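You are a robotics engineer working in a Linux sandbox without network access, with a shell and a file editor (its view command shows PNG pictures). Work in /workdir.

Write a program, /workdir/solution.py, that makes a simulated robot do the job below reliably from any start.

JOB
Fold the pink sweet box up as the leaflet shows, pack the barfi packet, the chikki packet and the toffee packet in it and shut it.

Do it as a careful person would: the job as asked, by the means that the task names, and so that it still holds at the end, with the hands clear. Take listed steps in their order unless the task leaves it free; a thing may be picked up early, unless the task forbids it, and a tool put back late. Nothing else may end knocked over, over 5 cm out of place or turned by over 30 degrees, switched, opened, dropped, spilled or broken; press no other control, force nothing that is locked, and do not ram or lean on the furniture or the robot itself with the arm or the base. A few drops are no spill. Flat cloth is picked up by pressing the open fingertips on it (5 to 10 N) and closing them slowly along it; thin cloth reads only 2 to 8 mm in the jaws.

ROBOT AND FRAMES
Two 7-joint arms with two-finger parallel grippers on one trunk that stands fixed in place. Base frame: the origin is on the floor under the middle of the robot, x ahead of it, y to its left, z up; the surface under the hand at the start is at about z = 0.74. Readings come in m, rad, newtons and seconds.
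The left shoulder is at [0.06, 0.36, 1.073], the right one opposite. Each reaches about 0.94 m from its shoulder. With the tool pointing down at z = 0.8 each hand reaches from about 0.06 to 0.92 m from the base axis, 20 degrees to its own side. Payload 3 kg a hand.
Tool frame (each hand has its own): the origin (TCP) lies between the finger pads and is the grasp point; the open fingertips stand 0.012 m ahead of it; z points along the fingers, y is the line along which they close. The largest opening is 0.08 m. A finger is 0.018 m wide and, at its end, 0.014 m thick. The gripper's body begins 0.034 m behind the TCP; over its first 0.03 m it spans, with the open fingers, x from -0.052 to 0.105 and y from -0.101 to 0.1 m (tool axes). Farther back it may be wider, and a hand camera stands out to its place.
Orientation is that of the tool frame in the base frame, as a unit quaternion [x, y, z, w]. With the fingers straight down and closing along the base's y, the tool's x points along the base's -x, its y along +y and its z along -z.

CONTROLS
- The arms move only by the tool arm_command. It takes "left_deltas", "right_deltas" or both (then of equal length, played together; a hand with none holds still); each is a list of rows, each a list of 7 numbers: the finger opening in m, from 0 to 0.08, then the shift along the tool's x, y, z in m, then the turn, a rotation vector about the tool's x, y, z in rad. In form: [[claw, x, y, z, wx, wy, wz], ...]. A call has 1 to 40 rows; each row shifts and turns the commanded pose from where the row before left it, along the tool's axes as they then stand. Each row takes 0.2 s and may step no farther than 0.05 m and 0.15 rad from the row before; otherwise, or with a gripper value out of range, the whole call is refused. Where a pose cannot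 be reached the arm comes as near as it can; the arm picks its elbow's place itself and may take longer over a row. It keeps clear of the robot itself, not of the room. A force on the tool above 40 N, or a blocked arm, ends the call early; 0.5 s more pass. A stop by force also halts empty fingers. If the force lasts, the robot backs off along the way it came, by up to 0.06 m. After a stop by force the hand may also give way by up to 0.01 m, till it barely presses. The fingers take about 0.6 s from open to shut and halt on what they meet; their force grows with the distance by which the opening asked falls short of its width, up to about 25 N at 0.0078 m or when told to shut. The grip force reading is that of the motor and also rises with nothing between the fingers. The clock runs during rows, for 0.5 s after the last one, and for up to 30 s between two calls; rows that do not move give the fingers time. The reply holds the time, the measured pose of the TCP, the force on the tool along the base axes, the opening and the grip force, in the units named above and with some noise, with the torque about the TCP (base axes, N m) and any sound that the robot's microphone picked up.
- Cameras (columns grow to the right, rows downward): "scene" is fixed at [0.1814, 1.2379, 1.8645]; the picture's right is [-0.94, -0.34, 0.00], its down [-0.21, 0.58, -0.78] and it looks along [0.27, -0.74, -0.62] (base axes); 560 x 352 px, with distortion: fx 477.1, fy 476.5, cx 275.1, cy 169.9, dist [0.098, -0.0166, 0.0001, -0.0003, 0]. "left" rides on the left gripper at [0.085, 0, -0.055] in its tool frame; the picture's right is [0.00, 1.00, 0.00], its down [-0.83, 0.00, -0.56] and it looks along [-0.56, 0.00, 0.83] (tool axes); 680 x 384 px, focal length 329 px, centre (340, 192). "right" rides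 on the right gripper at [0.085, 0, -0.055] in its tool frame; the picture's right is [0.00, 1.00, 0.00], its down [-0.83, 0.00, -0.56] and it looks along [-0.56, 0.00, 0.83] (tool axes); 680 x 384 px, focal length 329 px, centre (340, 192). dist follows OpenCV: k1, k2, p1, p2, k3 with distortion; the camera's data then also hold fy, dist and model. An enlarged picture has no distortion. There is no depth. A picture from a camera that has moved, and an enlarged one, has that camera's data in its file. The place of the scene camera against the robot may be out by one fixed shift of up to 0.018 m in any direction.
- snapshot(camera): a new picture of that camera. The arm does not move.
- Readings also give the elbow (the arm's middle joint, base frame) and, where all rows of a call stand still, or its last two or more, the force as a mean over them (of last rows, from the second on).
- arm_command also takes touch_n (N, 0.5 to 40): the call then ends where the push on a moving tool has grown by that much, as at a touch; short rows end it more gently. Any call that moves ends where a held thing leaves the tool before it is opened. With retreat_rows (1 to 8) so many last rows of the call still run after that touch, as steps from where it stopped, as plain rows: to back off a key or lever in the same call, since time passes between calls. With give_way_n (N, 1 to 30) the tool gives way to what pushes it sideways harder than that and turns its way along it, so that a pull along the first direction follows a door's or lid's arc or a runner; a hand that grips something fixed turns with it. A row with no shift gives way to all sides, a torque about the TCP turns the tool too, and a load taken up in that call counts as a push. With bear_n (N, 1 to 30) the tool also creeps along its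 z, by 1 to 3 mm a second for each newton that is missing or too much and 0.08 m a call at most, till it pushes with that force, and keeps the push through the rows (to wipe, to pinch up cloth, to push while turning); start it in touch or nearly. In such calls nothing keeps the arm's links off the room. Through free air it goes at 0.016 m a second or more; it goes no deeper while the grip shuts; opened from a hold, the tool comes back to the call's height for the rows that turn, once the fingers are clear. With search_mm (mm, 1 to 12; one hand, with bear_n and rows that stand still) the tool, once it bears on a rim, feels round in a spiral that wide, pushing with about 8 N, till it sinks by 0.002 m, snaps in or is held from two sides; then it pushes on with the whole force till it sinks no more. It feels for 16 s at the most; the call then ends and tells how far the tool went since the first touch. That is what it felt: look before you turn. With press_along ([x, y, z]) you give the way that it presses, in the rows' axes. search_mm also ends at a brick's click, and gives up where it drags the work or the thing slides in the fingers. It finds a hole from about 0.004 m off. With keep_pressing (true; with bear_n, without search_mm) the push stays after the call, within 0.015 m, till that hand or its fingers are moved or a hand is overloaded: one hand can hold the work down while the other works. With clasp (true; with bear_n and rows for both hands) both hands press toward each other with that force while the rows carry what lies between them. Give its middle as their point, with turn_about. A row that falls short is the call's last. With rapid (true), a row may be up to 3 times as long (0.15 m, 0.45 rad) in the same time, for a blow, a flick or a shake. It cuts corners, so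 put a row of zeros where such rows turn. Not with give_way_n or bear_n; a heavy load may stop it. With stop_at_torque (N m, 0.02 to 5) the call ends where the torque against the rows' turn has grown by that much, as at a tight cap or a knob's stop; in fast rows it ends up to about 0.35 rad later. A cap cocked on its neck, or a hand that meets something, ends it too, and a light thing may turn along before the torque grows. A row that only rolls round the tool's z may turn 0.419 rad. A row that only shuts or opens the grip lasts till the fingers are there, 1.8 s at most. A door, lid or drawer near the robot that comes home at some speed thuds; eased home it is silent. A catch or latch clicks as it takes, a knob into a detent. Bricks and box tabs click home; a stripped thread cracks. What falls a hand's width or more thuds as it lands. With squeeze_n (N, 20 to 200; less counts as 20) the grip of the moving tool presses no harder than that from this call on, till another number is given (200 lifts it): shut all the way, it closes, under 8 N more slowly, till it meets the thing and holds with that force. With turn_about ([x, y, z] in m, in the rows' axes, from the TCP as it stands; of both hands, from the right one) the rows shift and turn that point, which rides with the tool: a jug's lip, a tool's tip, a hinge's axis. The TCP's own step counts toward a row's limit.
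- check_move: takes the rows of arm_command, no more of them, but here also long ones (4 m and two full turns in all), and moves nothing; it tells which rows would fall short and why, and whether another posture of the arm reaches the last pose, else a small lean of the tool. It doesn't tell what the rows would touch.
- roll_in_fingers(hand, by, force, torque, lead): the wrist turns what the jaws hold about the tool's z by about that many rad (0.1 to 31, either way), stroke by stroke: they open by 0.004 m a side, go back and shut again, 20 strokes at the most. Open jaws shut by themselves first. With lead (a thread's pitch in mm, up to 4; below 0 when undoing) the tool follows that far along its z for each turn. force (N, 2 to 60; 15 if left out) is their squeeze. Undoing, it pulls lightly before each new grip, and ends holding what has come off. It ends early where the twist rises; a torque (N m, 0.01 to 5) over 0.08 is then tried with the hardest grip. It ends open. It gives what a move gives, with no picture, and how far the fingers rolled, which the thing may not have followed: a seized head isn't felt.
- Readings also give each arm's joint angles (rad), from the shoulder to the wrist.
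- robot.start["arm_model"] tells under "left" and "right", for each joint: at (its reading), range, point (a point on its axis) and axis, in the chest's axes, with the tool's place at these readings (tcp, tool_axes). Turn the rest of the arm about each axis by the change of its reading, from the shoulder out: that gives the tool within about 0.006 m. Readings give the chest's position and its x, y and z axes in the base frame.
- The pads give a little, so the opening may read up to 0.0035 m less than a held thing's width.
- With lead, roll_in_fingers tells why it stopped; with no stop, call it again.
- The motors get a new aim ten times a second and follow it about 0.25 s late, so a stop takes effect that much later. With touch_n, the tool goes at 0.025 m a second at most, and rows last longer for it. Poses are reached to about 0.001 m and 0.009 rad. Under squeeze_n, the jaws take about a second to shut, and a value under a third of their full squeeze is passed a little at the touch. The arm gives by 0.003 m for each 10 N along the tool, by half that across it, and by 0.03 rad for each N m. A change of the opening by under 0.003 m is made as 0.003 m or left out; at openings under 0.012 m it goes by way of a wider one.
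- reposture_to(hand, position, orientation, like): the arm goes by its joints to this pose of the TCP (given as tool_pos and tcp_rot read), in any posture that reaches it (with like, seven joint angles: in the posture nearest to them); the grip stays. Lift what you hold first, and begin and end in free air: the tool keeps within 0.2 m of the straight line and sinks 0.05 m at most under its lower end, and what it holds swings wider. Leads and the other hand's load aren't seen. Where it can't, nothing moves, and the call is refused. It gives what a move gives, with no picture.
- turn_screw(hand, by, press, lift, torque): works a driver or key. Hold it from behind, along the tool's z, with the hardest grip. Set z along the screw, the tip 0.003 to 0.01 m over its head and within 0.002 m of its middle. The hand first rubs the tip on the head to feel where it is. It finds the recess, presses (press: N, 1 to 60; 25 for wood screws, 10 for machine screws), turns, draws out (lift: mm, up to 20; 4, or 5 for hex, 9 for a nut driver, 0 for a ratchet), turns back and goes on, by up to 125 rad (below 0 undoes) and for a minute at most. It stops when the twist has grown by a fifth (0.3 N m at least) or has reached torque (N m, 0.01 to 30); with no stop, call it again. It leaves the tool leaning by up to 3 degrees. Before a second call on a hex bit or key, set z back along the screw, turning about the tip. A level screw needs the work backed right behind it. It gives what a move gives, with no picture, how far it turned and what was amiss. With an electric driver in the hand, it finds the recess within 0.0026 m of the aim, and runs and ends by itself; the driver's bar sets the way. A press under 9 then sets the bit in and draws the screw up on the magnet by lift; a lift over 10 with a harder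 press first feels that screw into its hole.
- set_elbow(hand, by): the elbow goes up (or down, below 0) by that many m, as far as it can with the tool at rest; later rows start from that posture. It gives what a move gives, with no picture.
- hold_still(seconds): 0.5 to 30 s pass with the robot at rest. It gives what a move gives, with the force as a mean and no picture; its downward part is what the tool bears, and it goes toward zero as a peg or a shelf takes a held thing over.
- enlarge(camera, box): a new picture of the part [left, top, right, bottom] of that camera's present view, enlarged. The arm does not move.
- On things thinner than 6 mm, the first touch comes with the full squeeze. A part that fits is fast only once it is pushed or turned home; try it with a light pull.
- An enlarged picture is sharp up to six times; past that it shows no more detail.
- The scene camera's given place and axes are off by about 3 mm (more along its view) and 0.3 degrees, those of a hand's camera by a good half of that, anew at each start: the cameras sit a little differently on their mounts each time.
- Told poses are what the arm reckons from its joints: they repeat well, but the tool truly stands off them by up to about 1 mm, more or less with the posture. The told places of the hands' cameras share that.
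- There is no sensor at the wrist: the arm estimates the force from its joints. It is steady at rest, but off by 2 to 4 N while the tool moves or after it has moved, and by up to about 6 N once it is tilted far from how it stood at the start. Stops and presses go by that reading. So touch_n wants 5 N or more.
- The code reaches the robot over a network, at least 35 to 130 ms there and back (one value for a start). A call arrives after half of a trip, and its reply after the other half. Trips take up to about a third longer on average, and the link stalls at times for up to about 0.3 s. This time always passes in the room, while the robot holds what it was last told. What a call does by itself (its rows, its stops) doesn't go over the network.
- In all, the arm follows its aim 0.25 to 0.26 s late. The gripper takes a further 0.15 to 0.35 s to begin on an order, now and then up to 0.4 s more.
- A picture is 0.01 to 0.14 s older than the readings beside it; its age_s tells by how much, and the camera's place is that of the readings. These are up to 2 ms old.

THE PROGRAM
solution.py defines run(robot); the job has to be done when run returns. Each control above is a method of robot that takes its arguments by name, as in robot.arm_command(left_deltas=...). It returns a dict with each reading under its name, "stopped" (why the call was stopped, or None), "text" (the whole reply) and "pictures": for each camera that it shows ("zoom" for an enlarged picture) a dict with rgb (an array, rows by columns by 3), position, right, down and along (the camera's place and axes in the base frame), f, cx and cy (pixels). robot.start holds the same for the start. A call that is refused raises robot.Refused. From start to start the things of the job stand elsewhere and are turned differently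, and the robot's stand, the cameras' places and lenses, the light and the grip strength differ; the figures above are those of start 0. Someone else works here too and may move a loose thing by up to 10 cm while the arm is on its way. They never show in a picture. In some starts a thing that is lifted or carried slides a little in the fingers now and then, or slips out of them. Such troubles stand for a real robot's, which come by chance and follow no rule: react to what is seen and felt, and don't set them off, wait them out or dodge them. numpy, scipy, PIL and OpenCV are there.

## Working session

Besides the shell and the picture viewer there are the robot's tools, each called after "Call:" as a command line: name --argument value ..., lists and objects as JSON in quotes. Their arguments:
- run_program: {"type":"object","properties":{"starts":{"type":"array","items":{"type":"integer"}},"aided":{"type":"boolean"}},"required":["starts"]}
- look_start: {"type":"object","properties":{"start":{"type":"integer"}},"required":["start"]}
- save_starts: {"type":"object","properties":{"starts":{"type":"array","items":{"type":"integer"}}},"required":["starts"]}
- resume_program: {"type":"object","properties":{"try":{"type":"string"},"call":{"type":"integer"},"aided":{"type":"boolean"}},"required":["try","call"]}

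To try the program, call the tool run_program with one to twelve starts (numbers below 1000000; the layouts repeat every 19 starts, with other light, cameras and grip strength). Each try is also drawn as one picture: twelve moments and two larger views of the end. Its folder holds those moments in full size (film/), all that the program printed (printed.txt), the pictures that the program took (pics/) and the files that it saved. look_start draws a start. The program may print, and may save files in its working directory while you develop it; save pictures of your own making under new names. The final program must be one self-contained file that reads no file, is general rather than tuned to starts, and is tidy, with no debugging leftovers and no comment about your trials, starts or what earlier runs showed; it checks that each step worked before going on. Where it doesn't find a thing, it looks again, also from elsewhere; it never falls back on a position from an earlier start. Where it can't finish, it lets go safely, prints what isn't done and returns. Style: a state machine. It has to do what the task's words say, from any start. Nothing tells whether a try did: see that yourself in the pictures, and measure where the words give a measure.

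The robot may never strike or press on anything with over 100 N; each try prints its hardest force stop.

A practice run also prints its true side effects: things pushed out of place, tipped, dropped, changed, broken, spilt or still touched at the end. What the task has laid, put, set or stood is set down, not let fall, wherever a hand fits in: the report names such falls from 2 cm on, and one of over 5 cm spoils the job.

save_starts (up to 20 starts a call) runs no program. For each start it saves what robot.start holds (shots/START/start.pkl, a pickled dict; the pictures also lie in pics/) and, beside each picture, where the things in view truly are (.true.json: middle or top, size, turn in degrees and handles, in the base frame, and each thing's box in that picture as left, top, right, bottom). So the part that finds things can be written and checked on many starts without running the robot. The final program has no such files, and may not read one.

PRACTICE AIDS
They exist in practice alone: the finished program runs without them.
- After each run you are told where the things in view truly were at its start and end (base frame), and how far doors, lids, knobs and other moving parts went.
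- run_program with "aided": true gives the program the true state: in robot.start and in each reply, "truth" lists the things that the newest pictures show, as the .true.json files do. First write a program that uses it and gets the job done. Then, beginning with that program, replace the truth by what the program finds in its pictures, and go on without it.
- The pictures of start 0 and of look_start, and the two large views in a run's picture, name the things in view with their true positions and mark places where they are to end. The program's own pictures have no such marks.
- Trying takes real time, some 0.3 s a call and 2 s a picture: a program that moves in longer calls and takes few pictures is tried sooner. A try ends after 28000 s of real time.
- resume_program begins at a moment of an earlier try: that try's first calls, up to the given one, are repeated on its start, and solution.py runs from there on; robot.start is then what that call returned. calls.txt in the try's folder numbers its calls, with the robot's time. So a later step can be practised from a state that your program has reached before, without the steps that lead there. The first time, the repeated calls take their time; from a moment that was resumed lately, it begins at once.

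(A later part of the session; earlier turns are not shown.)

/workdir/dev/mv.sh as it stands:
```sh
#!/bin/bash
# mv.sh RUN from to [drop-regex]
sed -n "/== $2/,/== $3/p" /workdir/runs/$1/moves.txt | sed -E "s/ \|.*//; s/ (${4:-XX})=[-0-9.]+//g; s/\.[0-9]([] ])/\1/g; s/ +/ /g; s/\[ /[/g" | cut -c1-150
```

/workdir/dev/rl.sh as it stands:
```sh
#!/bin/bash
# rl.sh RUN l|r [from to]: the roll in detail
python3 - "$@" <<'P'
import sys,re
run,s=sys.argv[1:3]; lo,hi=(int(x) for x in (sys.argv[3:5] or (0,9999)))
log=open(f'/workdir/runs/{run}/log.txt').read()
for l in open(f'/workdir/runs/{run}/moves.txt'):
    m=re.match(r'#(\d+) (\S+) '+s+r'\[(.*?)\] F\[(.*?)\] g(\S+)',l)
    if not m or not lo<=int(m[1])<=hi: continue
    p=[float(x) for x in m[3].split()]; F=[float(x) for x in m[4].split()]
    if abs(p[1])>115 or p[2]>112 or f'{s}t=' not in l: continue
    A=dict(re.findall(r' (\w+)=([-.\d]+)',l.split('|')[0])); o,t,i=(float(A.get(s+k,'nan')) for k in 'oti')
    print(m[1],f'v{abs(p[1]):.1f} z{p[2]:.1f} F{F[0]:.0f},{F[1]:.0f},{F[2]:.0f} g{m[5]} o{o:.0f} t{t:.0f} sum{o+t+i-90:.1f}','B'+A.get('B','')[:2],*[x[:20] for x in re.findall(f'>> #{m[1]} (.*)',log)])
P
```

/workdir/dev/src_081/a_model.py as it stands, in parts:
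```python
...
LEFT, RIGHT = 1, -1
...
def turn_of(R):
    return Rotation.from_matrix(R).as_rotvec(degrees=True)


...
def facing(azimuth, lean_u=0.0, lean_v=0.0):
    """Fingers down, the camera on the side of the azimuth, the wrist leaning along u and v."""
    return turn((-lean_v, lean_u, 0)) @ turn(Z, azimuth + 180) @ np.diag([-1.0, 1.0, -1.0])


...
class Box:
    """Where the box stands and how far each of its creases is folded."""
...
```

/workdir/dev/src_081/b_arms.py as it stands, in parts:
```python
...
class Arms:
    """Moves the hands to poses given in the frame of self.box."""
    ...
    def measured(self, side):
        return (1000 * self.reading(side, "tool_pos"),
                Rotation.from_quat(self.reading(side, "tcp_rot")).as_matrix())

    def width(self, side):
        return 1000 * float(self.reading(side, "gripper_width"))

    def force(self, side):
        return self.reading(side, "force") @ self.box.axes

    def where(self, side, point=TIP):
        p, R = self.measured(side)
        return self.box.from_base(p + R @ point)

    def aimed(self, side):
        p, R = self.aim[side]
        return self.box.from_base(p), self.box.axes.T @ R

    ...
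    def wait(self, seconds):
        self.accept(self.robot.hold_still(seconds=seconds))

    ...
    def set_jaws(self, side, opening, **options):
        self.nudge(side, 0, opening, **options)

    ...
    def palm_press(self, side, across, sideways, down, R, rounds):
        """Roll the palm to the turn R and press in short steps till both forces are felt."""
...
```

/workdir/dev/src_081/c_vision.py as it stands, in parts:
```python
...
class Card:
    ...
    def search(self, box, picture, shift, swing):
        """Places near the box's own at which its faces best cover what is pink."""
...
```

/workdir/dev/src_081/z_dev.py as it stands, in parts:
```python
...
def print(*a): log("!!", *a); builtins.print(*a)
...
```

Call:
run_program --starts '[307,302,300,203,211]' --aided true

```text
start 307: the program ran to its end; ended at 593 s after 362 calls; force stops 0; side effects: none; picture: runs/082_start307/film.png
truly, at the start (base frame, m): pink sweet box middle [0.527, 0.127, 0.741], turned -86.0 degrees; barfi packet middle [0.584, -0.203, 0.758], turned -175.0 degrees; pink sweet box inside top [0.531, 0.128, 0.743], turned -86.0 degrees; chikki packet middle [0.592, -0.287, 0.758], turned -175.0 degrees; toffee packet middle [0.599, -0.372, 0.758], turned -175.0 degrees; pink sweet box back wall middle [0.617, 0.133, 0.741], turned to -0.0 degrees (shut 90.0, open 0.0); sweets board middle [0.592, -0.287, 0.745], turned -175.0 degrees; pink sweet box right back ear middle [0.622, 0.019, 0.741], turned to 0.0 degrees (shut 90.0, open 0.0); pink sweet box right outer wall middle [0.536, -0.001, 0.741], turned to -0.0 degrees (shut 90.0, open 0.0); pink sweet box lid middle [0.704, 0.139, 0.741], turned to -0.0 degrees (shut 90.0, open 0.0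); pink sweet box front wall middle [0.438, 0.122, 0.741], turned to 0.0 degrees (shut 90.0, open 0.0); pink sweet box left back ear middle [0.608, 0.247, 0.741], turned to 0.0 degrees (shut 90.0, open 0.0); pink sweet box right wall top middle [0.538, -0.04, 0.741], turned to 0.0 degrees (shut 90.0, open 0.0); pink sweet box right lid wing middle [0.711, 0.031, 0.741], turned to 0.0 degrees (shut 90.0, open 0.0); pink sweet box left outer wall middle [0.519, 0.256, 0.741], turned to -0.0 degrees (shut 90.0, open 0.0); pink sweet box right front ear middle [0.447, 0.008, 0.741], turned to -0.0 degrees (shut 90.0, open 0.0)
truly, at the end (base frame, m): pink sweet box middle [0.584, 0.264, 0.741], turned -90.0 degrees; pink sweet box inside top [0.588, 0.264, 0.743], turned -90.0 degrees; toffee packet middle [0.599, -0.372, 0.758], turned -175.0 degrees; pink sweet box right lid wing middle [0.64, 0.156, 0.864], turned to -1.3 degrees (shut 90.0, open 0.0); pink sweet box left lid wing middle [0.638, 0.372, 0.864], turned to 1.3 degrees (shut 90.0, open 0.0); pink sweet box right wall top middle [0.585, 0.174, 0.813], turned to 89.0 degrees (shut 90.0, open 0.0); pink sweet box left wall top middle [0.584, 0.354, 0.813], turned to 89.6 degrees (shut 90.0, open 0.0); pink sweet box tuck flap middle [0.639, 0.264, 0.949], turned to 0.7 degrees (shut 90.0, open 0.0); pink sweet box right outer wall middle [0.585, 0.17, 0.777], turned to 89.6 degrees (shut 90.0, open 0.0); pink sweet box left outer wall middle [0.584, 0.357, 0.777], turned to 89.6 degrees (shut 90.0, open 0.0); pink sweet box right inner wall middle [0.585, 0.178, 0.778], turned to 90.4 degrees (shut 90.0, open 0.0); pink sweet box right back ear middle [0.615, 0.174, 0.776], turned to 89.5 degrees (shut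 90.0, open 0.0); pink sweet box left inner wall middle [0.584, 0.35, 0.778], turned to 89.9 degrees (shut 90.0, open 0.0); pink sweet box left back ear middle [0.615, 0.354, 0.776], turned to 89.5 degrees (shut 90.0, open 0.0); pink sweet box lid middle [0.639, 0.264, 0.865], turned to 0.7 degrees (shut 90.0, open 0.0); pink sweet box right front ear middle [0.555, 0.174, 0.776], turned to 89.5 degrees (shut 90.0, open 0.0)
truly, parts that move: pink sweet box back wall turns from 90 (shut) to 0 (open) degrees: -0 at the start, -0 to 148.3 on the way, 89.3 at the end; pink sweet box right back ear turns from 90 (shut) to 0 (open) degrees: 0 at the start, -27.8 to 147 on the way, 89.5 at the end; pink sweet box right outer wall turns from 90 (shut) to 0 (open) degrees: -0 at the start, -0 to 90.4 on the way, 89.6 at the end; pink sweet box lid turns from 90 (shut) to 0 (open) degrees: -0 at the start, -0.5 to 9 on the way, 0.7 at the end; pink sweet box front wall turns from 90 (shut) to 0 (open) degrees: 0 at the start, 0 to 140.6 on the way, 90 at the end; pink sweet box left back ear turns from 90 (shut) to 0 (open) degrees: 0 at the start, -27.8 to 145.2 on the way, 89.5 at the end; pink sweet box right wall top turns from 90 (shut) to 0 (open) degrees: 0 at the start, -0.3 to 89.9 on the way, 89 at the end; pink sweet box right lid wing turns from 90 (shut) to 0 (open) degrees: 0 at the start, -1.7 to 0 on the way, -1.3 at the end
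The box is packed and shut.

start 302: the program ran to its end; ended at 551 s after 331 calls; force stops 0; side effects: none; picture: runs/082_start302/film.png
truly, at the start (base frame, m): pink sweet box middle [0.508, 0.132, 0.741], turned -109.0 degrees; barfi packet middle [0.49, -0.208, 0.758], turned -139.0 degrees; pink sweet box inside top [0.512, 0.131, 0.743], turned -109.0 degrees; chikki packet middle [0.545, -0.272, 0.758], turned -139.0 degrees; toffee packet middle [0.601, -0.336, 0.758], turned -139.0 degrees; pink sweet box back wall middle [0.593, 0.103, 0.741], turned to -0.0 degrees (shut 90.0, open 0.0); sweets board middle [0.545, -0.272, 0.745], turned -139.0 degrees; pink sweet box right back ear middle [0.555, -0.004, 0.741], turned to 0.0 degrees (shut 90.0, open 0.0); pink sweet box right outer wall middle [0.467, 0.01, 0.741], turned to -0.0 degrees (shut 90.0, open 0.0); pink sweet box front wall middle [0.423, 0.16, 0.741], turned to 0.0 degrees (shut 90.0, open 0.0); pink sweet box left back ear middle [0.628, 0.212, 0.741], turned to 0.0 degrees (shut 90.0, open 0.0); pink sweet box lid middle [0.676, 0.075, 0.741], turned to -0.0 degrees (shut 90.0, open 0.0); pink sweet box left outer wall middle [0.549, 0.254, 0.741], turned to -0.0 degrees (shut 90.0, open 0.0); pink sweet box right front ear middle [0.388, 0.052, 0.741], turned to -0.0 degrees (shut 90.0, open 0.0); pink sweet box right wall top middle [0.454, -0.027, 0.741], turned to 0.0 degrees (shut 90.0, open 0.0); pink sweet box right lid wing middle [0.641, -0.027, 0.741], turned to 0.0 degrees (shut 90.0, open 0.0)
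truly, at the end (base frame, m): pink sweet box middle [0.583, 0.265, 0.741], turned -90.0 degrees; barfi packet middle [0.49, -0.208, 0.758], turned -139.0 degrees; pink sweet box inside top [0.587, 0.265, 0.743], turned -90.0 degrees; chikki packet middle [0.545, -0.272, 0.758], turned -139.0 degrees; toffee packet middle [0.601, -0.336, 0.758], turned -139.0 degrees; pink sweet box left lid wing middle [0.637, 0.374, 0.864], turned to 1.3 degrees (shut 90.0, open 0.0); pink sweet box right lid wing middle [0.638, 0.157, 0.864], turned to -1.3 degrees (shut 90.0, open 0.0); pink sweet box left wall top middle [0.583, 0.356, 0.813], turned to 89.5 degrees (shut 90.0, open 0.0); pink sweet box right wall top middle [0.583, 0.175, 0.813], turned to 89.9 degrees (shut 90.0, open 0.0); pink sweet box tuck flap middle [0.637, 0.265, 0.949], turned to 0.7 degrees (shut 90.0, open 0.0); pink sweet box left outer wall middle [0.583, 0.359, 0.777], turned to 89.6 degrees (shut 90.0, open 0.0); pink sweet box right outer wall middle [0.583, 0.172, 0.777], turned to 89.6 degrees (shut 90.0, open 0.0); pink sweet box left inner wall middle [0.583, 0.352, 0.778], turned to 89.9 degrees (shut 90.0, open 0.0); pink sweet box left back ear middle [0.613, 0.355, 0.776], turned to 89.5 degrees (shut 90.0, open 0.0); pink sweet box right inner wall middle [0.583, 0.179, 0.778], turned to 89.6 degrees (shut 90.0, open 0.0); pink sweet box right back ear middle [0.613, 0.175, 0.776], turned to 89.5 degrees (shut 90.0, open 0.0)
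truly, parts that move: pink sweet box back wall turns from 90 (shut) to 0 (open) degrees: -0 at the start, -0 to 148.5 on the way, 89.4 at the end; pink sweet box right back ear turns from 90 (shut) to 0 (open) degrees: 0 at the start, -28.4 to 145.9 on the way, 89.5 at the end; pink sweet box right outer wall turns from 90 (shut) to 0 (open) degrees: -0 at the start, -0.2 to 90.4 on the way, 89.6 at the end; pink sweet box front wall turns from 90 (shut) to 0 (open) degrees: 0 at the start, 0 to 141.5 on the way, 90.2 at the end; pink sweet box left back ear turns from 90 (shut) to 0 (open) degrees: 0 at the start, -28.4 to 148.1 on the way, 89.5 at the end; pink sweet box lid turns from 90 (shut) to 0 (open) degrees: -0 at the start, -0.4 to 9 on the way, 0.5 at the end; pink sweet box left outer wall turns from 90 (shut) to 0 (open) degrees: -0 at the start, -0 to 90.4 on the way, 89.6 at the end; pink sweet box right front ear turns from 90 (shut) to 0 (open) degrees: -0 at the start, -10.5 to 146.1 on the way, 89.5 at the end
The box is packed and shut.

start 300: the program ran to its end; ended at 562 s after 338 calls; force stops 0; side effects: none; picture: runs/082_start300/film.png
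truly, at the start (base frame, m): pink sweet box middle [0.467, 0.102, 0.741], turned -76.0 degrees; barfi packet middle [0.707, -0.167, 0.758], turned 177.0 degrees; pink sweet box inside top [0.471, 0.103, 0.743], turned -76.0 degrees; chikki packet middle [0.702, -0.252, 0.758], turned 177.0 degrees; toffee packet middle [0.698, -0.337, 0.758], turned 177.0 degrees; pink sweet box left outer wall middle [0.436, 0.227, 0.741], turned to -0.0 degrees (shut 90.0, open 0.0); pink sweet box left back ear middle [0.525, 0.234, 0.741], turned to 0.0 degrees (shut 90.0, open 0.0); pink sweet box left wall top middle [0.426, 0.265, 0.741], turned to 0.0 degrees (shut 90.0, open 0.0); pink sweet box back wall middle [0.554, 0.124, 0.741], turned to -0.0 degrees (shut 90.0, open 0.0); pink sweet box left front ear middle [0.354, 0.191, 0.741], turned to -0.0 degrees (shut 90.0, open 0.0); pink sweet box left inner wall middle [0.417, 0.302, 0.741], turned to 0.0 degrees (shut 90.0, open 0.0); pink sweet box front wall middle [0.381, 0.08, 0.741], turned to -0.0 degrees (shut 90.0, open 0.0); pink sweet box left lid wing middle [0.613, 0.25, 0.741], turned to 0.0 degrees (shut 90.0, open 0.0); pink sweet box lid middle [0.639, 0.145, 0.741], turned to -0.0 degrees (shut 90.0, open 0.0); pink sweet box right back ear middle [0.58, 0.013, 0.741], turned to 0.0 degrees (shut 90.0, open 0.0); pink sweet box right outer wall middle [0.498, -0.023, 0.741], turned to -0.0 degrees (shut 90.0, open 0.0)
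truly, at the end (base frame, m): pink sweet box middle [0.583, 0.264, 0.741], turned -90.0 degrees; barfi packet middle [0.707, -0.167, 0.758], turned 177.0 degrees; pink sweet box inside top [0.587, 0.264, 0.743], turned -90.0 degrees; chikki packet middle [0.702, -0.252, 0.758], turned 177.0 degrees; toffee packet middle [0.698, -0.337, 0.758], turned 177.0 degrees; pink sweet box right lid wing middle [0.638, 0.155, 0.864], turned to -1.3 degrees (shut 90.0, open 0.0); pink sweet box left lid wing middle [0.638, 0.372, 0.864], turned to 1.2 degrees (shut 90.0, open 0.0); pink sweet box right wall top middle [0.583, 0.173, 0.813], turned to 89.4 degrees (shut 90.0, open 0.0); pink sweet box left wall top middle [0.584, 0.354, 0.812], turned to 90.4 degrees (shut 90.0, open 0.0); pink sweet box tuck flap middle [0.638, 0.263, 0.949], turned to 0.7 degrees (shut 90.0, open 0.0); pink sweet box right outer wall middle [0.583, 0.17, 0.777], turned to 89.6 degrees (shut 90.0, open 0.0); pink sweet box left outer wall middle [0.584, 0.357, 0.777], turned to 89.6 degrees (shut 90.0, open 0.0); pink sweet box right inner wall middle [0.583, 0.177, 0.778], turned to 90.0 degrees (shut 90.0, open 0.0); pink sweet box right back ear middle [0.613, 0.173, 0.776], turned to 89.5 degrees (shut 90.0, open 0.0); pink sweet box lid middle [0.638, 0.263, 0.865], turned to 0.6 degrees (shut 90.0, open 0.0); pink sweet box left inner wall middle [0.584, 0.35, 0.778], turned to 89.0 degrees (shut 90.0, open 0.0)
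truly, parts that move: pink sweet box left outer wall turns from 90 (shut) to 0 (open) degrees: -0 at the start, -0 to 90.4 on the way, 89.6 at the end; pink sweet box left back ear turns from 90 (shut) to 0 (open) degrees: 0 at the start, -27.9 to 146.4 on the way, 89.5 at the end; pink sweet box left wall top turns from 90 (shut) to 0 (open) degrees: 0 at the start, 0 to 98.9 on the way, 90.4 at the end; pink sweet box back wall turns from 90 (shut) to 0 (open) degrees: -0 at the start, -0 to 148.4 on the way, 89.4 at the end; pink sweet box left front ear turns from 90 (shut) to 0 (open) degrees: -0 at the start, -12.4 to 146 on the way, 89.5 at the end; pink sweet box left inner wall turns from 90 (shut) to 0 (open) degrees: 0 at the start, 0 to 103.6 on the way, 89 at the end; pink sweet box front wall turns from 90 (shut) to 0 (open) degrees: -0 at the start, -0 to 142.4 on the way, 90.1 at the end; pink sweet box left lid wing turns from 90 (shut) to 0 (open) degrees: 0 at the start, -1.5 to 5.8 on the way, 1.2 at the end
The box is packed and shut.

start 203: the program ran to its end; ended at 578 s after 347 calls; force stops 1, the hardest at 40 N; side effects: none; picture: runs/082_start203/film.png
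truly, at the start (base frame, m): pink sweet box middle [0.431, 0.059, 0.741], turned -72.0 degrees; barfi packet middle [0.515, -0.452, 0.758], turned -55.0 degrees; pink sweet box inside top [0.435, 0.06, 0.743], turned -72.0 degrees; chikki packet middle [0.585, -0.404, 0.758], turned -55.0 degrees; toffee packet middle [0.655, -0.355, 0.758], turned -55.0 degrees; pink sweet box back wall middle [0.516, 0.087, 0.741], turned to -0.0 degrees (shut 90.0, open 0.0); sweets board middle [0.585, -0.404, 0.745], turned -55.0 degrees; pink sweet box right back ear middle [0.551, -0.022, 0.741], turned to 0.0 degrees (shut 90.0, open 0.0); pink sweet box right outer wall middle [0.472, -0.064, 0.741], turned to -0.0 degrees (shut 90.0, open 0.0); pink sweet box front wall middle [0.346, 0.031, 0.741], turned to 0.0 degrees (shut 90.0, open 0.0); pink sweet box lid middle [0.6, 0.114, 0.741], turned to -0.0 degrees (shut 90.0, open 0.0); pink sweet box right wall top middle [0.484, -0.101, 0.741], turned to 0.0 degrees (shut 90.0, open 0.0); pink sweet box right lid wing middle [0.633, 0.011, 0.741], turned to 0.0 degrees (shut 90.0, open 0.0); pink sweet box left back ear middle [0.479, 0.195, 0.741], turned to 0.0 degrees (shut 90.0, open 0.0); pink sweet box left outer wall middle [0.391, 0.181, 0.741], turned to -0.0 degrees (shut 90.0, open 0.0); pink sweet box right inner wall middle [0.496, -0.137, 0.741], turned to 0.0 degrees (shut 90.0, open 0.0)
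truly, at the end (base frame, m): pink sweet box middle [0.582, 0.266, 0.741], turned -90.0 degrees; barfi packet middle [0.515, -0.452, 0.758], turned -55.0 degrees; pink sweet box inside top [0.586, 0.266, 0.743], turned -90.0 degrees; chikki packet middle [0.585, -0.404, 0.758], turned -55.0 degrees; toffee packet middle [0.655, -0.355, 0.758], turned -55.0 degrees; pink sweet box left lid wing middle [0.636, 0.374, 0.864], turned to 1.3 degrees (shut 90.0, open 0.0); pink sweet box right lid wing middle [0.637, 0.157, 0.864], turned to -1.3 degrees (shut 90.0, open 0.0); pink sweet box left wall top middle [0.582, 0.356, 0.813], turned to 89.2 degrees (shut 90.0, open 0.0); pink sweet box right wall top middle [0.581, 0.175, 0.813], turned to 89.5 degrees (shut 90.0, open 0.0); pink sweet box tuck flap middle [0.636, 0.265, 0.949], turned to 0.7 degrees (shut 90.0, open 0.0); pink sweet box left outer wall middle [0.582, 0.359, 0.777], turned to 89.6 degrees (shut 90.0, open 0.0); pink sweet box right outer wall middle [0.581, 0.172, 0.777], turned to 89.6 degrees (shut 90.0, open 0.0); pink sweet box left inner wall middle [0.582, 0.352, 0.778], turned to 90.2 degrees (shut 90.0, open 0.0); pink sweet box left back ear middle [0.612, 0.356, 0.776], turned to 89.5 degrees (shut 90.0, open 0.0); pink sweet box right inner wall middle [0.581, 0.179, 0.778], turned to 89.9 degrees (shut 90.0, open 0.0); pink sweet box right back ear middle [0.612, 0.175, 0.776], turned to 89.5 degrees (shut 90.0, open 0.0)
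truly, parts that move: pink sweet box back wall turns from 90 (shut) to 0 (open) degrees: -0 at the start, -0 to 148.2 on the way, 89.3 at the end; pink sweet box right back ear turns from 90 (shut) to 0 (open) degrees: 0 at the start, -27.8 to 145.6 on the way, 89.5 at the end; pink sweet box right outer wall turns from 90 (shut) to 0 (open) degrees: -0 at the start, -0 to 90.4 on the way, 89.6 at the end; pink sweet box front wall turns from 90 (shut) to 0 (open) degrees: 0 at the start, 0 to 141.4 on the way, 90.1 at the end; pink sweet box lid turns from 90 (shut) to 0 (open) degrees: -0 at the start, -0.4 to 8.9 on the way, 0.7 at the end; pink sweet box right wall top turns from 90 (shut) to 0 (open) degrees: 0 at the start, -0.3 to 99.3 on the way, 89.5 at the end; pink sweet box right lid wing turns from 90 (shut) to 0 (open) degrees: 0 at the start, -1.5 to 0 on the way, -1.3 at the end; pink sweet box left back ear turns from 90 (shut) to 0 (open) degrees: 0 at the start, -27.8 to 148.4 on the way, 89.5 at the end
The box is packed and shut.

start 211: the program ran to its end; ended at 614 s after 383 calls; force stops 0; side effects: none; picture: runs/082_start211/film.png
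truly, at the start (base frame, m): pink sweet box middle [0.531, 0.116, 0.741], turned -90.0 degrees; barfi packet middle [0.737, -0.143, 0.758], turned 172.0 degrees; pink sweet box inside top [0.535, 0.116, 0.743], turned -90.0 degrees; chikki packet middle [0.726, -0.227, 0.758], turned 172.0 degrees; toffee packet middle [0.714, -0.311, 0.758], turned 172.0 degrees; pink sweet box left back ear middle [0.619, 0.23, 0.741], turned to 0.0 degrees (shut 90.0, open 0.0); pink sweet box left outer wall middle [0.531, 0.245, 0.741], turned to -0.0 degrees (shut 90.0, open 0.0); pink sweet box left wall top middle [0.531, 0.284, 0.741], turned to 0.0 degrees (shut 90.0, open 0.0); pink sweet box back wall middle [0.621, 0.116, 0.741], turned to -0.0 degrees (shut 90.0, open 0.0); pink sweet box left inner wall middle [0.531, 0.322, 0.741], turned to 0.0 degrees (shut 90.0, open 0.0); pink sweet box left lid wing middle [0.708, 0.225, 0.741], turned to 0.0 degrees (shut 90.0, open 0.0); pink sweet box left front ear middle [0.443, 0.229, 0.741], turned to -0.0 degrees (shut 90.0, open 0.0); pink sweet box lid middle [0.709, 0.116, 0.741], turned to -0.0 degrees (shut 90.0, open 0.0); pink sweet box front wall middle [0.442, 0.116, 0.741], turned to -0.0 degrees (shut 90.0, open 0.0); pink sweet box right inner wall middle [0.532, -0.09, 0.741], turned to 0.0 degrees (shut 90.0, open 0.0); pink sweet box right wall top middle [0.532, -0.052, 0.741], turned to 0.0 degrees (shut 90.0, open 0.0)
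truly, at the end (base frame, m): pink sweet box middle [0.584, 0.263, 0.741], turned -90.0 degrees; barfi packet middle [0.737, -0.143, 0.758], turned 172.0 degrees; pink sweet box inside top [0.588, 0.263, 0.743], turned -90.0 degrees; chikki packet middle [0.726, -0.227, 0.758], turned 172.0 degrees; toffee packet middle [0.714, -0.311, 0.758], turned 172.0 degrees; pink sweet box right lid wing middle [0.639, 0.155, 0.864], turned to -1.3 degrees (shut 90.0, open 0.0); pink sweet box left lid wing middle [0.638, 0.372, 0.864], turned to 1.2 degrees (shut 90.0, open 0.0); pink sweet box right wall top middle [0.584, 0.173, 0.813], turned to 89.1 degrees (shut 90.0, open 0.0); pink sweet box left wall top middle [0.584, 0.354, 0.813], turned to 89.4 degrees (shut 90.0, open 0.0); pink sweet box tuck flap middle [0.638, 0.263, 0.949], turned to 0.7 degrees (shut 90.0, open 0.0); pink sweet box right outer wall middle [0.584, 0.17, 0.777], turned to 89.6 degrees (shut 90.0, open 0.0); pink sweet box left outer wall middle [0.584, 0.357, 0.777], turned to 89.6 degrees (shut 90.0, open 0.0); pink sweet box right inner wall middle [0.584, 0.177, 0.778], turned to 90.3 degrees (shut 90.0, open 0.0); pink sweet box right back ear middle [0.614, 0.173, 0.776], turned to 89.5 degrees (shut 90.0, open 0.0); pink sweet box lid middle [0.638, 0.263, 0.865], turned to 0.7 degrees (shut 90.0, open 0.0); pink sweet box left inner wall middle [0.584, 0.35, 0.778], turned to 90.0 degrees (shut 90.0, open 0.0)
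truly, parts that move: pink sweet box left back ear turns from 90 (shut) to 0 (open) degrees: 0 at the start, -27.8 to 149.3 on the way, 89.5 at the end; pink sweet box left outer wall turns from 90 (shut) to 0 (open) degrees: -0 at the start, -0 to 90.4 on the way, 89.6 at the end; pink sweet box left wall top turns from 90 (shut) to 0 (open) degrees: 0 at the start, 0 to 99.3 on the way, 89.4 at the end; pink sweet box back wall turns from 90 (shut) to 0 (open) degrees: -0 at the start, -0 to 147.9 on the way, 89.3 at the end; pink sweet box left inner wall turns from 90 (shut) to 0 (open) degrees: 0 at the start, 0 to 109.6 on the way, 90 at the end; pink sweet box left lid wing turns from 90 (shut) to 0 (open) degrees: 0 at the start, -1.3 to 5 on the way, 1.2 at the end; pink sweet box left front ear turns from 90 (shut) to 0 (open) degrees: -0 at the start, -11.1 to 147.9 on the way, 89.5 at the end; pink sweet box lid turns from 90 (shut) to 0 (open) degrees: -0 at the start, -0.6 to 9.1 on the way, 0.7 at the end
The box is packed and shut.
```

```bash
cd /workdir; cp dev/final_081.py solution.py; for s in 307 302 300 203 211; do echo "--- $s"; grep -E "!!|>>|== (roll|lift|fold the front)" runs/082_start$s/log.txt | cut -c1-170; done
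```

```text
--- 307
== lift the front wall #14 t=22
   >> #29 right hand out of reach, approached as far as the arm can: row 11 (row 11: the arm would meet the robot's body; short by 0.002 m and 0.0 rad)
== fold the front wall #32 t=48
== roll the left wall #210 t=382
   >> #244 stopped in row 10 (left hand): the held thing left the tool; the commanded pose is now the measured one
   >> #260 heard: click, click
== roll the right wall #282 t=480
   >> #334 stopped in row 7 (right hand): the held thing left the tool; the commanded pose is now the measured one
   >> #343 heard: click, click
!! The box is packed and shut.
--- 302
== lift the front wall #14 t=21
== fold the front wall #32 t=46
== roll the left wall #206 t=369
   >> #236 stopped in row 14 (left hand): the held thing left the tool; the commanded pose is now the measured one
   >> #243 heard: click, click
== roll the right wall #254 t=442
   >> #304 stopped in row 7 (right hand): the held thing left the tool; the commanded pose is now the measured one
   >> #305 heard: click, click
!! The box is packed and shut.
--- 300
== lift the front wall #14 t=22
== fold the front wall #31 t=45
== roll the left wall #208 t=374
   >> #244 heard: click, click
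== roll the right wall #257 t=449
   >> #317 heard: click, click
!! The box is packed and shut.
--- 203
== lift the front wall #14 t=23
== fold the front wall #30 t=46
== roll the left wall #206 t=380
   >> #239 stopped in row 13 (left hand): the held thing left the tool; the commanded pose is now the measured one
   >> #242 stopped in row 1 (right hand): the force on the tool passed its limit at 40 N (the readings are from after the stop); the commanded pose is now the measured on
   >> #256 heard: click, click
== roll the right wall #268 t=466
   >> #317 stopped in row 13 (right hand): the held thing left the tool; the commanded pose is now the measured one
   >> #323 heard: click, click
!! The box is packed and shut.
--- 211
== lift the front wall #14 t=24
   >> #28 right hand out of reach, approached as far as the arm can: row 11 (row 11: the arm would meet the robot's body; short by 0.003 m and 0.0 rad)
== fold the front wall #31 t=50
== roll the left wall #207 t=381
   >> #238 stopped in row 14 (left hand): the held thing left the tool; the commanded pose is now the measured one
   >> #268 heard: click, click
== roll the right wall #290 t=488
   >> #338 stopped in row 14 (right hand): the held thing left the tool; the commanded pose is now the measured one
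   >> #363 heard: click, click
!! The box is packed and shut.
```

```bash
cd /workdir; bash dev/mv.sh 082_start203 "lift the front" "fold the front"; echo; bash dev/mv.sh 082_start307 "lift the front" "fold the front"
```

```text
== lift the front wall
#15 23 r[-53 -193. 229] F[1 -0 -0] g80 true[-0 0] 0.1
#17 27 l[60. 49 11] F[-0 0 0] g80 true[-0 0] 0.0
#18 28 l[60 48. 5. ] F[-0 -0 0] g80 touch true[-0 0] 0.1
#19 30 l[60 48 4] F[0 -0 25] g80 true[-0 0] 0.1
#20 30 r[-53 -192 229] F[-0 -0 0] g80 true[-0 0] 0.1
#22 34 r[-188 -38 15] F[1 1. 0] g80 true[-0 1] 0.0
#23 35 r[-189 -38 6] F[-0 -0 4] g79 true[-0 1] 0.0
#24 36 r[-188 -38 7. ] F[1 0 -0] g80 true[-0 1] 0.0
#25 37 r[-181 -39. 7] F[2 -1 -1] g80 true[-0 1] 0.0
#26 39 r[-176 -39. 7] F[-10 0 3] g78 true[-0 1] 0.1
#27 42 r[-156 -39 63. ] F[-4 -3 -0] g79 F=42 true[0 0] 0.6
#28 43 r[-185 -38 53] F[0 -0 -0] g80 F=15 true[0 0] 0.6
#29 46 r[-54 -194 230] F[0 -1 0] g80 F=15 true[0 0] 0.6
== fold the front wall

== lift the front wall
#15 22 r[-2 -200 230] F[0 1 -2] g80 true[-0. -3.] 0.1
#17 25 l[60. 49 12] F[0 -0 -1] g80 true[-0 -1] 0.2
#18 27 l[60 48 5] F[1 -0 -1. ] g80 touch true[-0 -1] 0.2
#19 28 l[60 48 4] F[-1 1 23. ] g79 true[-0 -1] 0.2
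#20 29 l[60 48 4] F[1 0. 24] g79 true[-0 -1] 0.2
#21 30 l[60 48 4] F[0 0 26] g79 true[-0 -1] 0.2
#22 31 r[-2 -200 230] F[-0 1 -2] g80 true[-0 -1] 0.2
#24 34 r[-189 -38 15] F[0 0 0] g80 true[0 -1] 0.2
#25 36 r[-188 -39 7] F[-1. -0 6] g79 true[0 -1] 0.2
#26 37 r[-189 -39 7] F[-0 1 2] g79 true[0 -1] 0.2
#27 38 r[-181 -39. 7] F[0 0 -1] g80 true[0 -1] 0.2
#28 40 r[-175 -39 7] F[-9 3 2] g78 true[0 -1] 0.2
#29 43 r[-156 -40 62] F[-6. -0 0] g79 F=40 true[1 -1] 0.7
#30 45 r[-185 -38 52] F[1 -0 -0] g80 F=15 true[1 -1] 0.7
#31 48 r[-2 -199. 229] F[-0 0 -0] g80 F=15 true[1 -1] 0.7
== fold the front wall
```

```bash
cd /workdir; sed -n 300,324p runs/081_start307/calls.txt | tr '\n' ';'; cat > solution.py <<'E'
def run(robot):
    s = robot.start
    print([l for l in s["text"].split("\n") if l.startswith(("heard", "stopped", "left_force", "left_gripper", "left_tool"))], s.get("heard"))
    print({t["name"][15:]: t["now"] for t in s.get("truth", []) if "now" in t and "left" in t["name"]})
E
```

```text
300 526.0 s arm_command;301 527.1 s arm_command;302 531.7 s hold_still;303 533.2 s arm_command;304 536.0 s arm_command;305 538.1 s arm_command;306 539.8 s arm_command;307 540.7 s arm_command;308 541.5 s arm_command;309 543.1 s arm_command;310 544.7 s arm_command;311 545.5 s arm_command;312 546.4 s arm_command;313 547.2 s arm_command;314 548.1 s arm_command;315 548.9 s arm_command;316 549.7 s arm_command;317 550.5 s arm_command;318 551.4 s arm_command;319 552.7 s arm_command;320 554.4 s arm_command;321 555.8 s arm_command;322 559.1 s arm_command;323 559.2 s snapshot;324 560.4 s arm_command;
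```

Call:
resume_program --try "081_start307" --call 318 --aided true

```text
start 307: the program ran to its end; ended at 551 s after 0 calls; force stops 1, the hardest at 40 N; side effects: sweet box front is still touched; sweet box left side is still touched; sweet box left roll is still touched; picture: runs/083_start307/film.png
truly, at the start (base frame, m): pink sweet box middle [0.527, 0.127, 0.741], turned -86.0 degrees; barfi packet middle [0.584, -0.203, 0.758], turned -175.0 degrees; pink sweet box inside top [0.531, 0.128, 0.743], turned -86.0 degrees; chikki packet middle [0.592, -0.287, 0.758], turned -175.0 degrees; toffee packet middle [0.599, -0.372, 0.758], turned -175.0 degrees; pink sweet box back wall middle [0.617, 0.133, 0.741], turned to -0.0 degrees (shut 90.0, open 0.0); sweets board middle [0.592, -0.287, 0.745], turned -175.0 degrees; pink sweet box right back ear middle [0.622, 0.019, 0.741], turned to 0.0 degrees (shut 90.0, open 0.0); pink sweet box right outer wall middle [0.536, -0.001, 0.741], turned to -0.0 degrees (shut 90.0, open 0.0); pink sweet box lid middle [0.704, 0.139, 0.741], turned to -0.0 degrees (shut 90.0, open 0.0); pink sweet box front wall middle [0.438, 0.122, 0.741], turned to 0.0 degrees (shut 90.0, open 0.0); pink sweet box left back ear middle [0.608, 0.247, 0.741], turned to 0.0 degrees (shut 90.0, open 0.0); pink sweet box right wall top middle [0.538, -0.04, 0.741], turned to 0.0 degrees (shut 90.0, open 0.0); pink sweet box right lid wing middle [0.711, 0.031, 0.741], turned to 0.0 degrees (shut 90.0, open 0.0); pink sweet box left outer wall middle [0.519, 0.256, 0.741], turned to -0.0 degrees (shut 90.0, open 0.0); pink sweet box right front ear middle [0.447, 0.008, 0.741], turned to -0.0 degrees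 (shut 90.0, open 0.0)
truly, at the end (base frame, m): pink sweet box middle [0.58, 0.178, 0.742], turned -89.0 degrees; barfi packet middle [0.584, -0.203, 0.758], turned -175.0 degrees; pink sweet box inside top [0.584, 0.178, 0.743], turned -89.0 degrees; chikki packet middle [0.592, -0.287, 0.758], turned -175.0 degrees; pink sweet box left inner wall middle [0.578, 0.264, 0.779], turned to 97.5 degrees (shut 90.0, open 0.0); pink sweet box left outer wall middle [0.578, 0.271, 0.777], turned to 89.6 degrees (shut 90.0, open 0.0); pink sweet box left wall top middle [0.578, 0.268, 0.813], turned to 82.0 degrees (shut 90.0, open 0.0); pink sweet box left back ear middle [0.61, 0.269, 0.777], turned to 89.5 degrees (shut 90.0, open 0.0); pink sweet box right front ear middle [0.551, 0.086, 0.776], turned to 87.5 degrees (shut 90.0, open 0.0); pink sweet box front wall middle [0.526, 0.177, 0.777], turned to 89.8 degrees (shut 90.0, open 0.0); pink sweet box right back ear middle [0.614, 0.087, 0.777], turned to 85.9 degrees (shut 90.0, open 0.0); pink sweet box right outer wall middle [0.582, 0.049, 0.742], turned to 0.6 degrees (shut 90.0, open 0.0); pink sweet box left lid wing middle [0.637, 0.288, 0.864], turned to 1.3 degrees (shut 90.0, open 0.0); pink sweet box back wall middle [0.636, 0.179, 0.777], turned to 86.9 degrees (shut 90.0, open 0.0); pink sweet box right wall top middle [0.583, 0.01, 0.743], turned to 0.1 degrees (shut 90.0, open 0.0); pink sweet box lid middle [0.64, 0.179, 0.865], turned to 0.6 degrees (shut 90.0, open 0.0)
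truly, parts that move: pink sweet box back wall turns from 90 (shut) to 0 (open) degrees: -0 at the start, -0 to 148.3 on the way, 86.9 at the end; pink sweet box right back ear turns from 90 (shut) to 0 (open) degrees: 0 at the start, -27.8 to 147.4 on the way, 85.9 at the end; pink sweet box right outer wall turns from 90 (shut) to 0 (open) degrees: -0 at the start, -0.2 to 1.1 on the way, 0.6 at the end; pink sweet box lid turns from 90 (shut) to 0 (open) degrees: -0 at the start, -0.3 to 9 on the way, 0.6 at the end; pink sweet box front wall turns from 90 (shut) to 0 (open) degrees: 0 at the start, 0 to 140.6 on the way, 89.8 at the end; pink sweet box left back ear turns from 90 (shut) to 0 (open) degrees: 0 at the start, -27.8 to 146.6 on the way, 89.5 at the end; pink sweet box right wall top turns from 90 (shut) to 0 (open) degrees: 0 at the start, -0.3 to 0.1 on the way, 0.1 at the end; pink sweet box right lid wing turns from 90 (shut) to 0 (open) degrees: 0 at the start, -1.5 to 0 on the way, -1.4 at the end
['left_tool_pos: [0.575, 0.2675, 0.7806]', 'left_force: [-2.4, -6.7, 25.4]', 'left_gripper_width: 0.0105'] None
{'left inner wall': 97.6, 'left outer wall': 89.6, 'left front ear': 89.5, 'left wall top': 82.0, 'left back ear': 89.5, 'left lid wing': 1.3}
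```

Call:
resume_program --try "081_start307" --call 323 --aided true

```text
start 307: the program ran to its end; ended at 559 s after 0 calls; force stops 0; side effects: sweet box front is still touched; picture: runs/084_start307/film.png
truly, at the start (base frame, m): pink sweet box middle [0.527, 0.127, 0.741], turned -86.0 degrees; barfi packet middle [0.584, -0.203, 0.758], turned -175.0 degrees; pink sweet box inside top [0.531, 0.128, 0.743], turned -86.0 degrees; chikki packet middle [0.592, -0.287, 0.758], turned -175.0 degrees; toffee packet middle [0.599, -0.372, 0.758], turned -175.0 degrees; pink sweet box back wall middle [0.617, 0.133, 0.741], turned to -0.0 degrees (shut 90.0, open 0.0); sweets board middle [0.592, -0.287, 0.745], turned -175.0 degrees; pink sweet box right back ear middle [0.622, 0.019, 0.741], turned to 0.0 degrees (shut 90.0, open 0.0); pink sweet box right outer wall middle [0.536, -0.001, 0.741], turned to -0.0 degrees (shut 90.0, open 0.0); pink sweet box lid middle [0.704, 0.139, 0.741], turned to -0.0 degrees (shut 90.0, open 0.0); pink sweet box front wall middle [0.438, 0.122, 0.741], turned to 0.0 degrees (shut 90.0, open 0.0); pink sweet box left back ear middle [0.608, 0.247, 0.741], turned to 0.0 degrees (shut 90.0, open 0.0); pink sweet box right wall top middle [0.538, -0.04, 0.741], turned to 0.0 degrees (shut 90.0, open 0.0); pink sweet box right lid wing middle [0.711, 0.031, 0.741], turned to 0.0 degrees (shut 90.0, open 0.0); pink sweet box left outer wall middle [0.519, 0.256, 0.741], turned to -0.0 degrees (shut 90.0, open 0.0); pink sweet box right front ear middle [0.447, 0.008, 0.741], turned to -0.0 degrees (shut 90.0, open 0.0)
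truly, at the end (base frame, m): pink sweet box middle [0.581, 0.176, 0.742], turned -89.0 degrees; pink sweet box inside top [0.585, 0.177, 0.743], turned -89.0 degrees; toffee packet middle [0.599, -0.372, 0.758], turned -175.0 degrees; pink sweet box right front ear middle [0.552, 0.085, 0.776], turned to 87.5 degrees (shut 90.0, open 0.0); pink sweet box front wall middle [0.527, 0.176, 0.777], turned to 89.9 degrees (shut 90.0, open 0.0); pink sweet box right back ear middle [0.613, 0.085, 0.776], turned to 85.9 degrees (shut 90.0, open 0.0); pink sweet box right outer wall middle [0.582, 0.047, 0.742], turned to 0.6 degrees (shut 90.0, open 0.0); pink sweet box back wall middle [0.636, 0.177, 0.777], turned to 88.0 degrees (shut 90.0, open 0.0); pink sweet box right lid wing middle [0.64, 0.069, 0.864], turned to -1.3 degrees (shut 90.0, open 0.0); pink sweet box lid middle [0.638, 0.177, 0.865], turned to 0.6 degrees (shut 90.0, open 0.0); pink sweet box left lid wing middle [0.636, 0.285, 0.864], turned to 1.3 degrees (shut 90.0, open 0.0); pink sweet box left inner wall middle [0.58, 0.263, 0.779], turned to 97.9 degrees (shut 90.0, open 0.0); pink sweet box right inner wall middle [0.583, -0.03, 0.743], turned to 0.1 degrees (shut 90.0, open 0.0); pink sweet box left wall top middle [0.58, 0.267, 0.813], turned to 81.5 degrees (shut 90.0, open 0.0); pink sweet box left outer wall middle [0.58, 0.27, 0.777], turned to 89.7 degrees (shut 90.0, open 0.0); pink sweet box left back ear middle [0.611, 0.267, 0.776], turned to 89.5 degrees (shut 90.0, open 0.0)
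truly, parts that move: pink sweet box back wall turns from 90 (shut) to 0 (open) degrees: -0 at the start, -0 to 88 on the way, 88 at the end; pink sweet box right back ear turns from 90 (shut) to 0 (open) degrees: 0 at the start, 0 to 85.9 on the way, 85.9 at the end; pink sweet box right outer wall turns from 90 (shut) to 0 (open) degrees: -0 at the start, -0 to 0.6 on the way, 0.6 at the end; pink sweet box lid turns from 90 (shut) to 0 (open) degrees: -0 at the start, -0 to 0.6 on the way, 0.6 at the end; pink sweet box front wall turns from 90 (shut) to 0 (open) degrees: 0 at the start, 0 to 89.9 on the way, 89.9 at the end; pink sweet box left back ear turns from 90 (shut) to 0 (open) degrees: 0 at the start, 0 to 89.5 on the way, 89.5 at the end; pink sweet box right wall top turns from 90 (shut) to 0 (open) degrees: 0 at the start, 0 to 0 on the way, 0 at the end; pink sweet box right lid wing turns from 90 (shut) to 0 (open) degrees: 0 at the start, -1.3 to 0 on the way, -1.3 at the end
[] None
{'left lid wing': 1.3, 'left inner wall': 97.9, 'left wall top': 81.5, 'left outer wall': 89.7, 'left back ear': 89.5}
```

```bash
cd /workdir; cp dev/final_081.py solution.py
```

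```text
(no output)
```

```bash
cd /workdir; bash dev/rl.sh 082_start307 l 236 282; echo; bash dev/rl.sh 082_start302 l 232 254; echo;  bash dev/rl.sh 082_start300 l 236 257
```

```text
236 v64.5 z33.3 F0,2,13 g80.0 o90 t96 sum114.2 B86
237 v64.5 z33.2 F-0,4,18 g80.0 o90 t96 sum114.3 B86
238 v69.5 z30.3 F-0,2,17 g80.0 o90 t99 sum121.9 B86
239 v69.5 z30.3 F-1,2,18 g80.0 o90 t99 sum121.8 B86
240 v73.9 z28.2 F0,2,20 g80.0 o90 t99 sum128.2 B86
241 v77.7 z27.2 F-0,1,22 g80.0 o90 t99 sum133.4 B86
243 v79.9 z32.6 F0,0,-2 g80.0 o90 t99 sum131.9 B86
244 v79.2 z30.9 F2,-1,0 g26.5 o90 t99 sum157.7 B86 stopped in row 10 (l
245 v82.2 z30.7 F1,-4,-2 g26.2 o90 t99 sum160.7 B86
246 v88.8 z37.8 F-0,-7,-3 g13.7 o90 t73 sum172.7 B86
247 v89.5 z37.5 F1,-4,-3 g9.2 o90 t71 sum179.9 B86
248 v88.6 z36.2 F2,-2,-2 g9.2 o90 t71 sum180.0 B86
249 v88.0 z36.4 F2,0,-1 g9.2 o90 t71 sum180.0 B86
250 v88.0 z36.9 F2,-1,-1 g10.3 o90 t69 sum178.7 B86
251 v89.2 z35.2 F2,-2,-0 g10.5 o90 t69 sum178.7 B86
252 v89.9 z33.0 F2,-5,2 g10.9 o90 t69 sum178.6 B86
253 v90.4 z31.4 F4,-4,2 g10.9 o90 t69 sum178.7 B86
254 v90.7 z29.4 F2,-4,5 g11.1 o90 t69 sum178.7 B86
255 v90.7 z29.3 F2,-6,10 g11.1 o90 t69 sum178.6 B86
256 v90.7 z29.2 F2,-7,16 g11.1 o90 t69 sum178.7 B86
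257 v90.7 z29.2 F0,-7,21 g11.1 o90 t69 sum178.7 B86
258 v90.7 z29.2 F1,-6,24 g11.1 o90 t69 sum178.7 B86
259 v91.2 z28.7 F-1,-6,24 g9.5 o90 t80 sum180.0 B86
260 v91.2 z28.8 F4,-4,3 g9.5 o90 t80 sum180.0 B87 heard: click, click
261 v90.4 z28.8 F2,-1,4 g9.5 o90 t80 sum180.0 B87
262 v90.4 z28.8 F2,-2,2 g9.5 o90 t80 sum180.0 B87
263 v90.5 z28.6 F4,-6,7 g9.5 o90 t80 sum180.0 B87
264 v90.6 z28.6 F3,-7,11 g9.5 o90 t80 sum180.0 B87
265 v90.5 z28.6 F0,-7,18 g9.5 o90 t80 sum180.0 B87
266 v90.5 z28.6 F2,-6,23 g9.5 o90 t80 sum180.0 B87
267 v90.5 z28.6 F-3,-6,28 g9.5 o90 t80 sum180.1 B87
268 v90.5 z28.5 F-0,-5,27 g9.5 o90 t80 sum180.0 B87
269 v90.6 z28.5 F2,-5,4 g9.5 o90 t80 sum180.0 B87
270 v90.2 z28.7 F4,-3,-1 g9.5 o90 t80 sum180.0 B87
271 v89.9 z28.2 F0,-5,-0 g10.9 o90 t81 sum180.0 B87
272 v90.2 z28.1 F3,-6,5 g11.1 o90 t81 sum180.0 B87
273 v90.2 z28.1 F4,-6,9 g11.1 o90 t81 sum180.0 B87
274 v90.1 z27.9 F2,-6,13 g10.9 o90 t82 sum180.0 B88
275 v90.0 z27.0 F3,-7,18 g10.7 o90 t90 sum180.0 B88
276 v90.0 z27.0 F1,-6,22 g10.7 o90 t90 sum180.0 B88
277 v90.0 z27.0 F-1,-6,27 g10.7 o90 t90 sum180.0 B88
278 v90.4 z29.4 F2,1,-2 g23.7 o90 t90 sum179.0 B88
279 v89.9 z110.6 F1,0,-4 g23.7 o90 t90 sum179.0 B

232 v83.8 z27.8 F2,1,18 g79.9 o90 t99 sum136.3 B86
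233 v83.8 z27.7 F-3,1,25 g79.9 o90 t99 sum136.4 B86
235 v85.9 z32.8 F1,-0,-0 g79.9 o90 t99 sum135.2 B86
236 v81.8 z31.2 F-0,-4,2 g28.1 o90 t99 sum156.8 B86 stopped in row 14 (l
237 v82.7 z31.5 F-2,-4,2 g28.1 o90 t99 sum156.9 B86
238 v89.6 z37.5 F-0,-3,-1 g13.2 o90 t72 sum173.4 B86
239 v90.7 z38.0 F-0,-1,-1 g9.2 o90 t69 sum180.0 B86
240 v90.0 z37.3 F-0,2,-0 g9.2 o90 t69 sum180.0 B86
241 v90.5 z37.3 F-0,-0,5 g9.2 o90 t70 sum180.0 B85
242 v92.0 z35.0 F1,-4,2 g10.2 o90 t80 sum179.9 B85
243 v92.2 z33.4 F2,-5,4 g10.6 o90 t80 sum180.0 B87 heard: click, click
244 v92.9 z31.3 F2,-6,3 g10.6 o90 t80 sum180.0 B87
245 v93.2 z29.1 F2,-5,6 g10.6 o90 t81 sum180.0 B87
246 v93.2 z29.1 F4,-6,9 g10.6 o90 t81 sum180.0 B87
247 v93.2 z28.8 F1,-6,16 g10.6 o90 t82 sum180.0 B88
248 v93.2 z28.0 F1,-8,19 g10.6 o90 t88 sum179.9 B88
249 v93.2 z27.7 F-1,-8,24 g10.2 o90 t90 sum180.0 B88
250 v93.6 z29.8 F-0,1,-0 g24.4 o90 t90 sum179.1 B88
251 v92.8 z109.8 F-0,-0,-1 g24.4 o90 t90 sum179.1 B

236 v84.1 z28.6 F-0,1,24 g79.9 o90 t99 sum138.1 B86
238 v86.6 z32.6 F0,1,-2 g79.9 o90 t99 sum138.2 B86
239 v82.4 z30.7 F1,-0,-1 g29.5 o90 t99 sum160.1 B86
240 v88.5 z37.5 F-2,-5,-1 g13.7 o90 t72 sum173.2 B86
241 v89.7 z37.0 F-0,-3,-2 g9.4 o90 t77 sum180.0 B85
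242 v89.4 z36.5 F-0,-2,-2 g9.4 o90 t77 sum180.0 B85
243 v89.1 z36.3 F1,-0,-2 g9.4 o90 t77 sum180.0 B85
244 v88.8 z35.2 F0,-2,0 g10.8 o90 t81 sum179.4 B88 heard: click, click
245 v89.8 z34.2 F1,-3,0 g11.0 o90 t82 sum180.0 B88
246 v90.4 z32.7 F3,-4,2 g11.3 o90 t82 sum180.0 B88
247 v90.6 z30.6 F1,-3,3 g11.3 o90 t82 sum180.0 B88
248 v91.0 z30.1 F4,-6,7 g11.5 o90 t82 sum180.0 B88
249 v91.1 z29.6 F3,-6,11 g11.5 o90 t82 sum180.0 B88
250 v91.1 z29.2 F2,-7,16 g11.3 o90 t86 sum180.1 B88
251 v90.9 z28.8 F0,-7,21 g11.0 o90 t90 sum180.0 B88
252 v91.0 z28.8 F0,-8,24 g11.3 o90 t90 sum180.0 B88
253 v91.1 z30.5 F1,3,-2 g24.2 o90 t90 sum179.0 B88
254 v91.4 z109.6 F0,1,-1 g24.2 o90 t90 sum179.0 B
```

```bash
cd /workdir; python3 - <<'P'
import glob,re,os
# final wall-top angles in all logged runs
out=[]
for f in sorted(glob.glob('runs/0[5-8]*/moves.txt')):
    L=open(f).read().split('\n')
    last={}
    for l in L:
        for k in ('lt','rt','li','ri','lo','ro'):
            m=re.search(r' '+k+r'=([-.\d]+)',l.split('|')[0])
            if m: last[k]=float(m[1])
    for s in 'lr':
        if s+'t' in last and last.get(s+'o',0)>85: out.append((last[s+'t'],f.split('/')[1],s))
out.sort(); print(len(out)); print(out[:15]); print(out[-5:])
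P
```

```text
112
[(80.6, '056_start22', 'r'), (80.7, '056_start37', 'r'), (80.8, '056_start33', 'r'), (81.6, '056_start28', 'r'), (88.5, '060_start39', 'r'), (88.5, '067_start110', 'r'), (88.6, '056_start37', 'l'), (88.7, '050_start20', 'r'), (88.7, '069_start139', 'l'), (88.8, '067_start115', 'l'), (88.9, '059_start21', 'l'), (88.9, '060_start74', 'l'), (88.9, '067_start115', 'r'), (89.0, '060_start48', 'r'), (89.0, '060_start74', 'r')]
[(90.4, '056_start36', 'l'), (90.4, '060_start51', 'l'), (90.4, '068_start113', 'r'), (90.4, '082_start300', 'l'), (90.6, '060_start54', 'l')]
```

```bash
cd /workdir; cat src/a_model.py src/b_arms.py > solution.py; cat >> solution.py <<'E'
def run(robot):
    arms = Arms(robot); arms.box = Box((584, 178, 740), 1)
    def show(tag):
        T = {t["name"][15:]: t["now"] for t in arms.reply.get("truth", []) if "now" in t}
        print(tag, arms.where(LEFT).round(1), arms.force(LEFT).round(0), round(arms.width(LEFT), 1), arms.force(RIGHT).round(0), [T.get("left " + k) for k in ("outer wall", "wall top", "inner wall")], T.get("back wall"), arms.sounds, np.round(turn_of(arms.measured(LEFT)[1] @ (arms.box.axes @ facing(180)).T), 1))
    show("start")
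    side, R = LEFT, arms.aimed(LEFT)[1]
    arms.opening = {LEFT: 10.2, RIGHT: 0}
    arms.set_jaws(side, 16); show("open")
    arms.wait(1); show("wait")
    for down in (23, 26, 29):
        for k in range(2):
            arms.palm_press(side, -side * V, 0, down, R, 1); show(f"press {down}")
E
```

```text
(no output)
```

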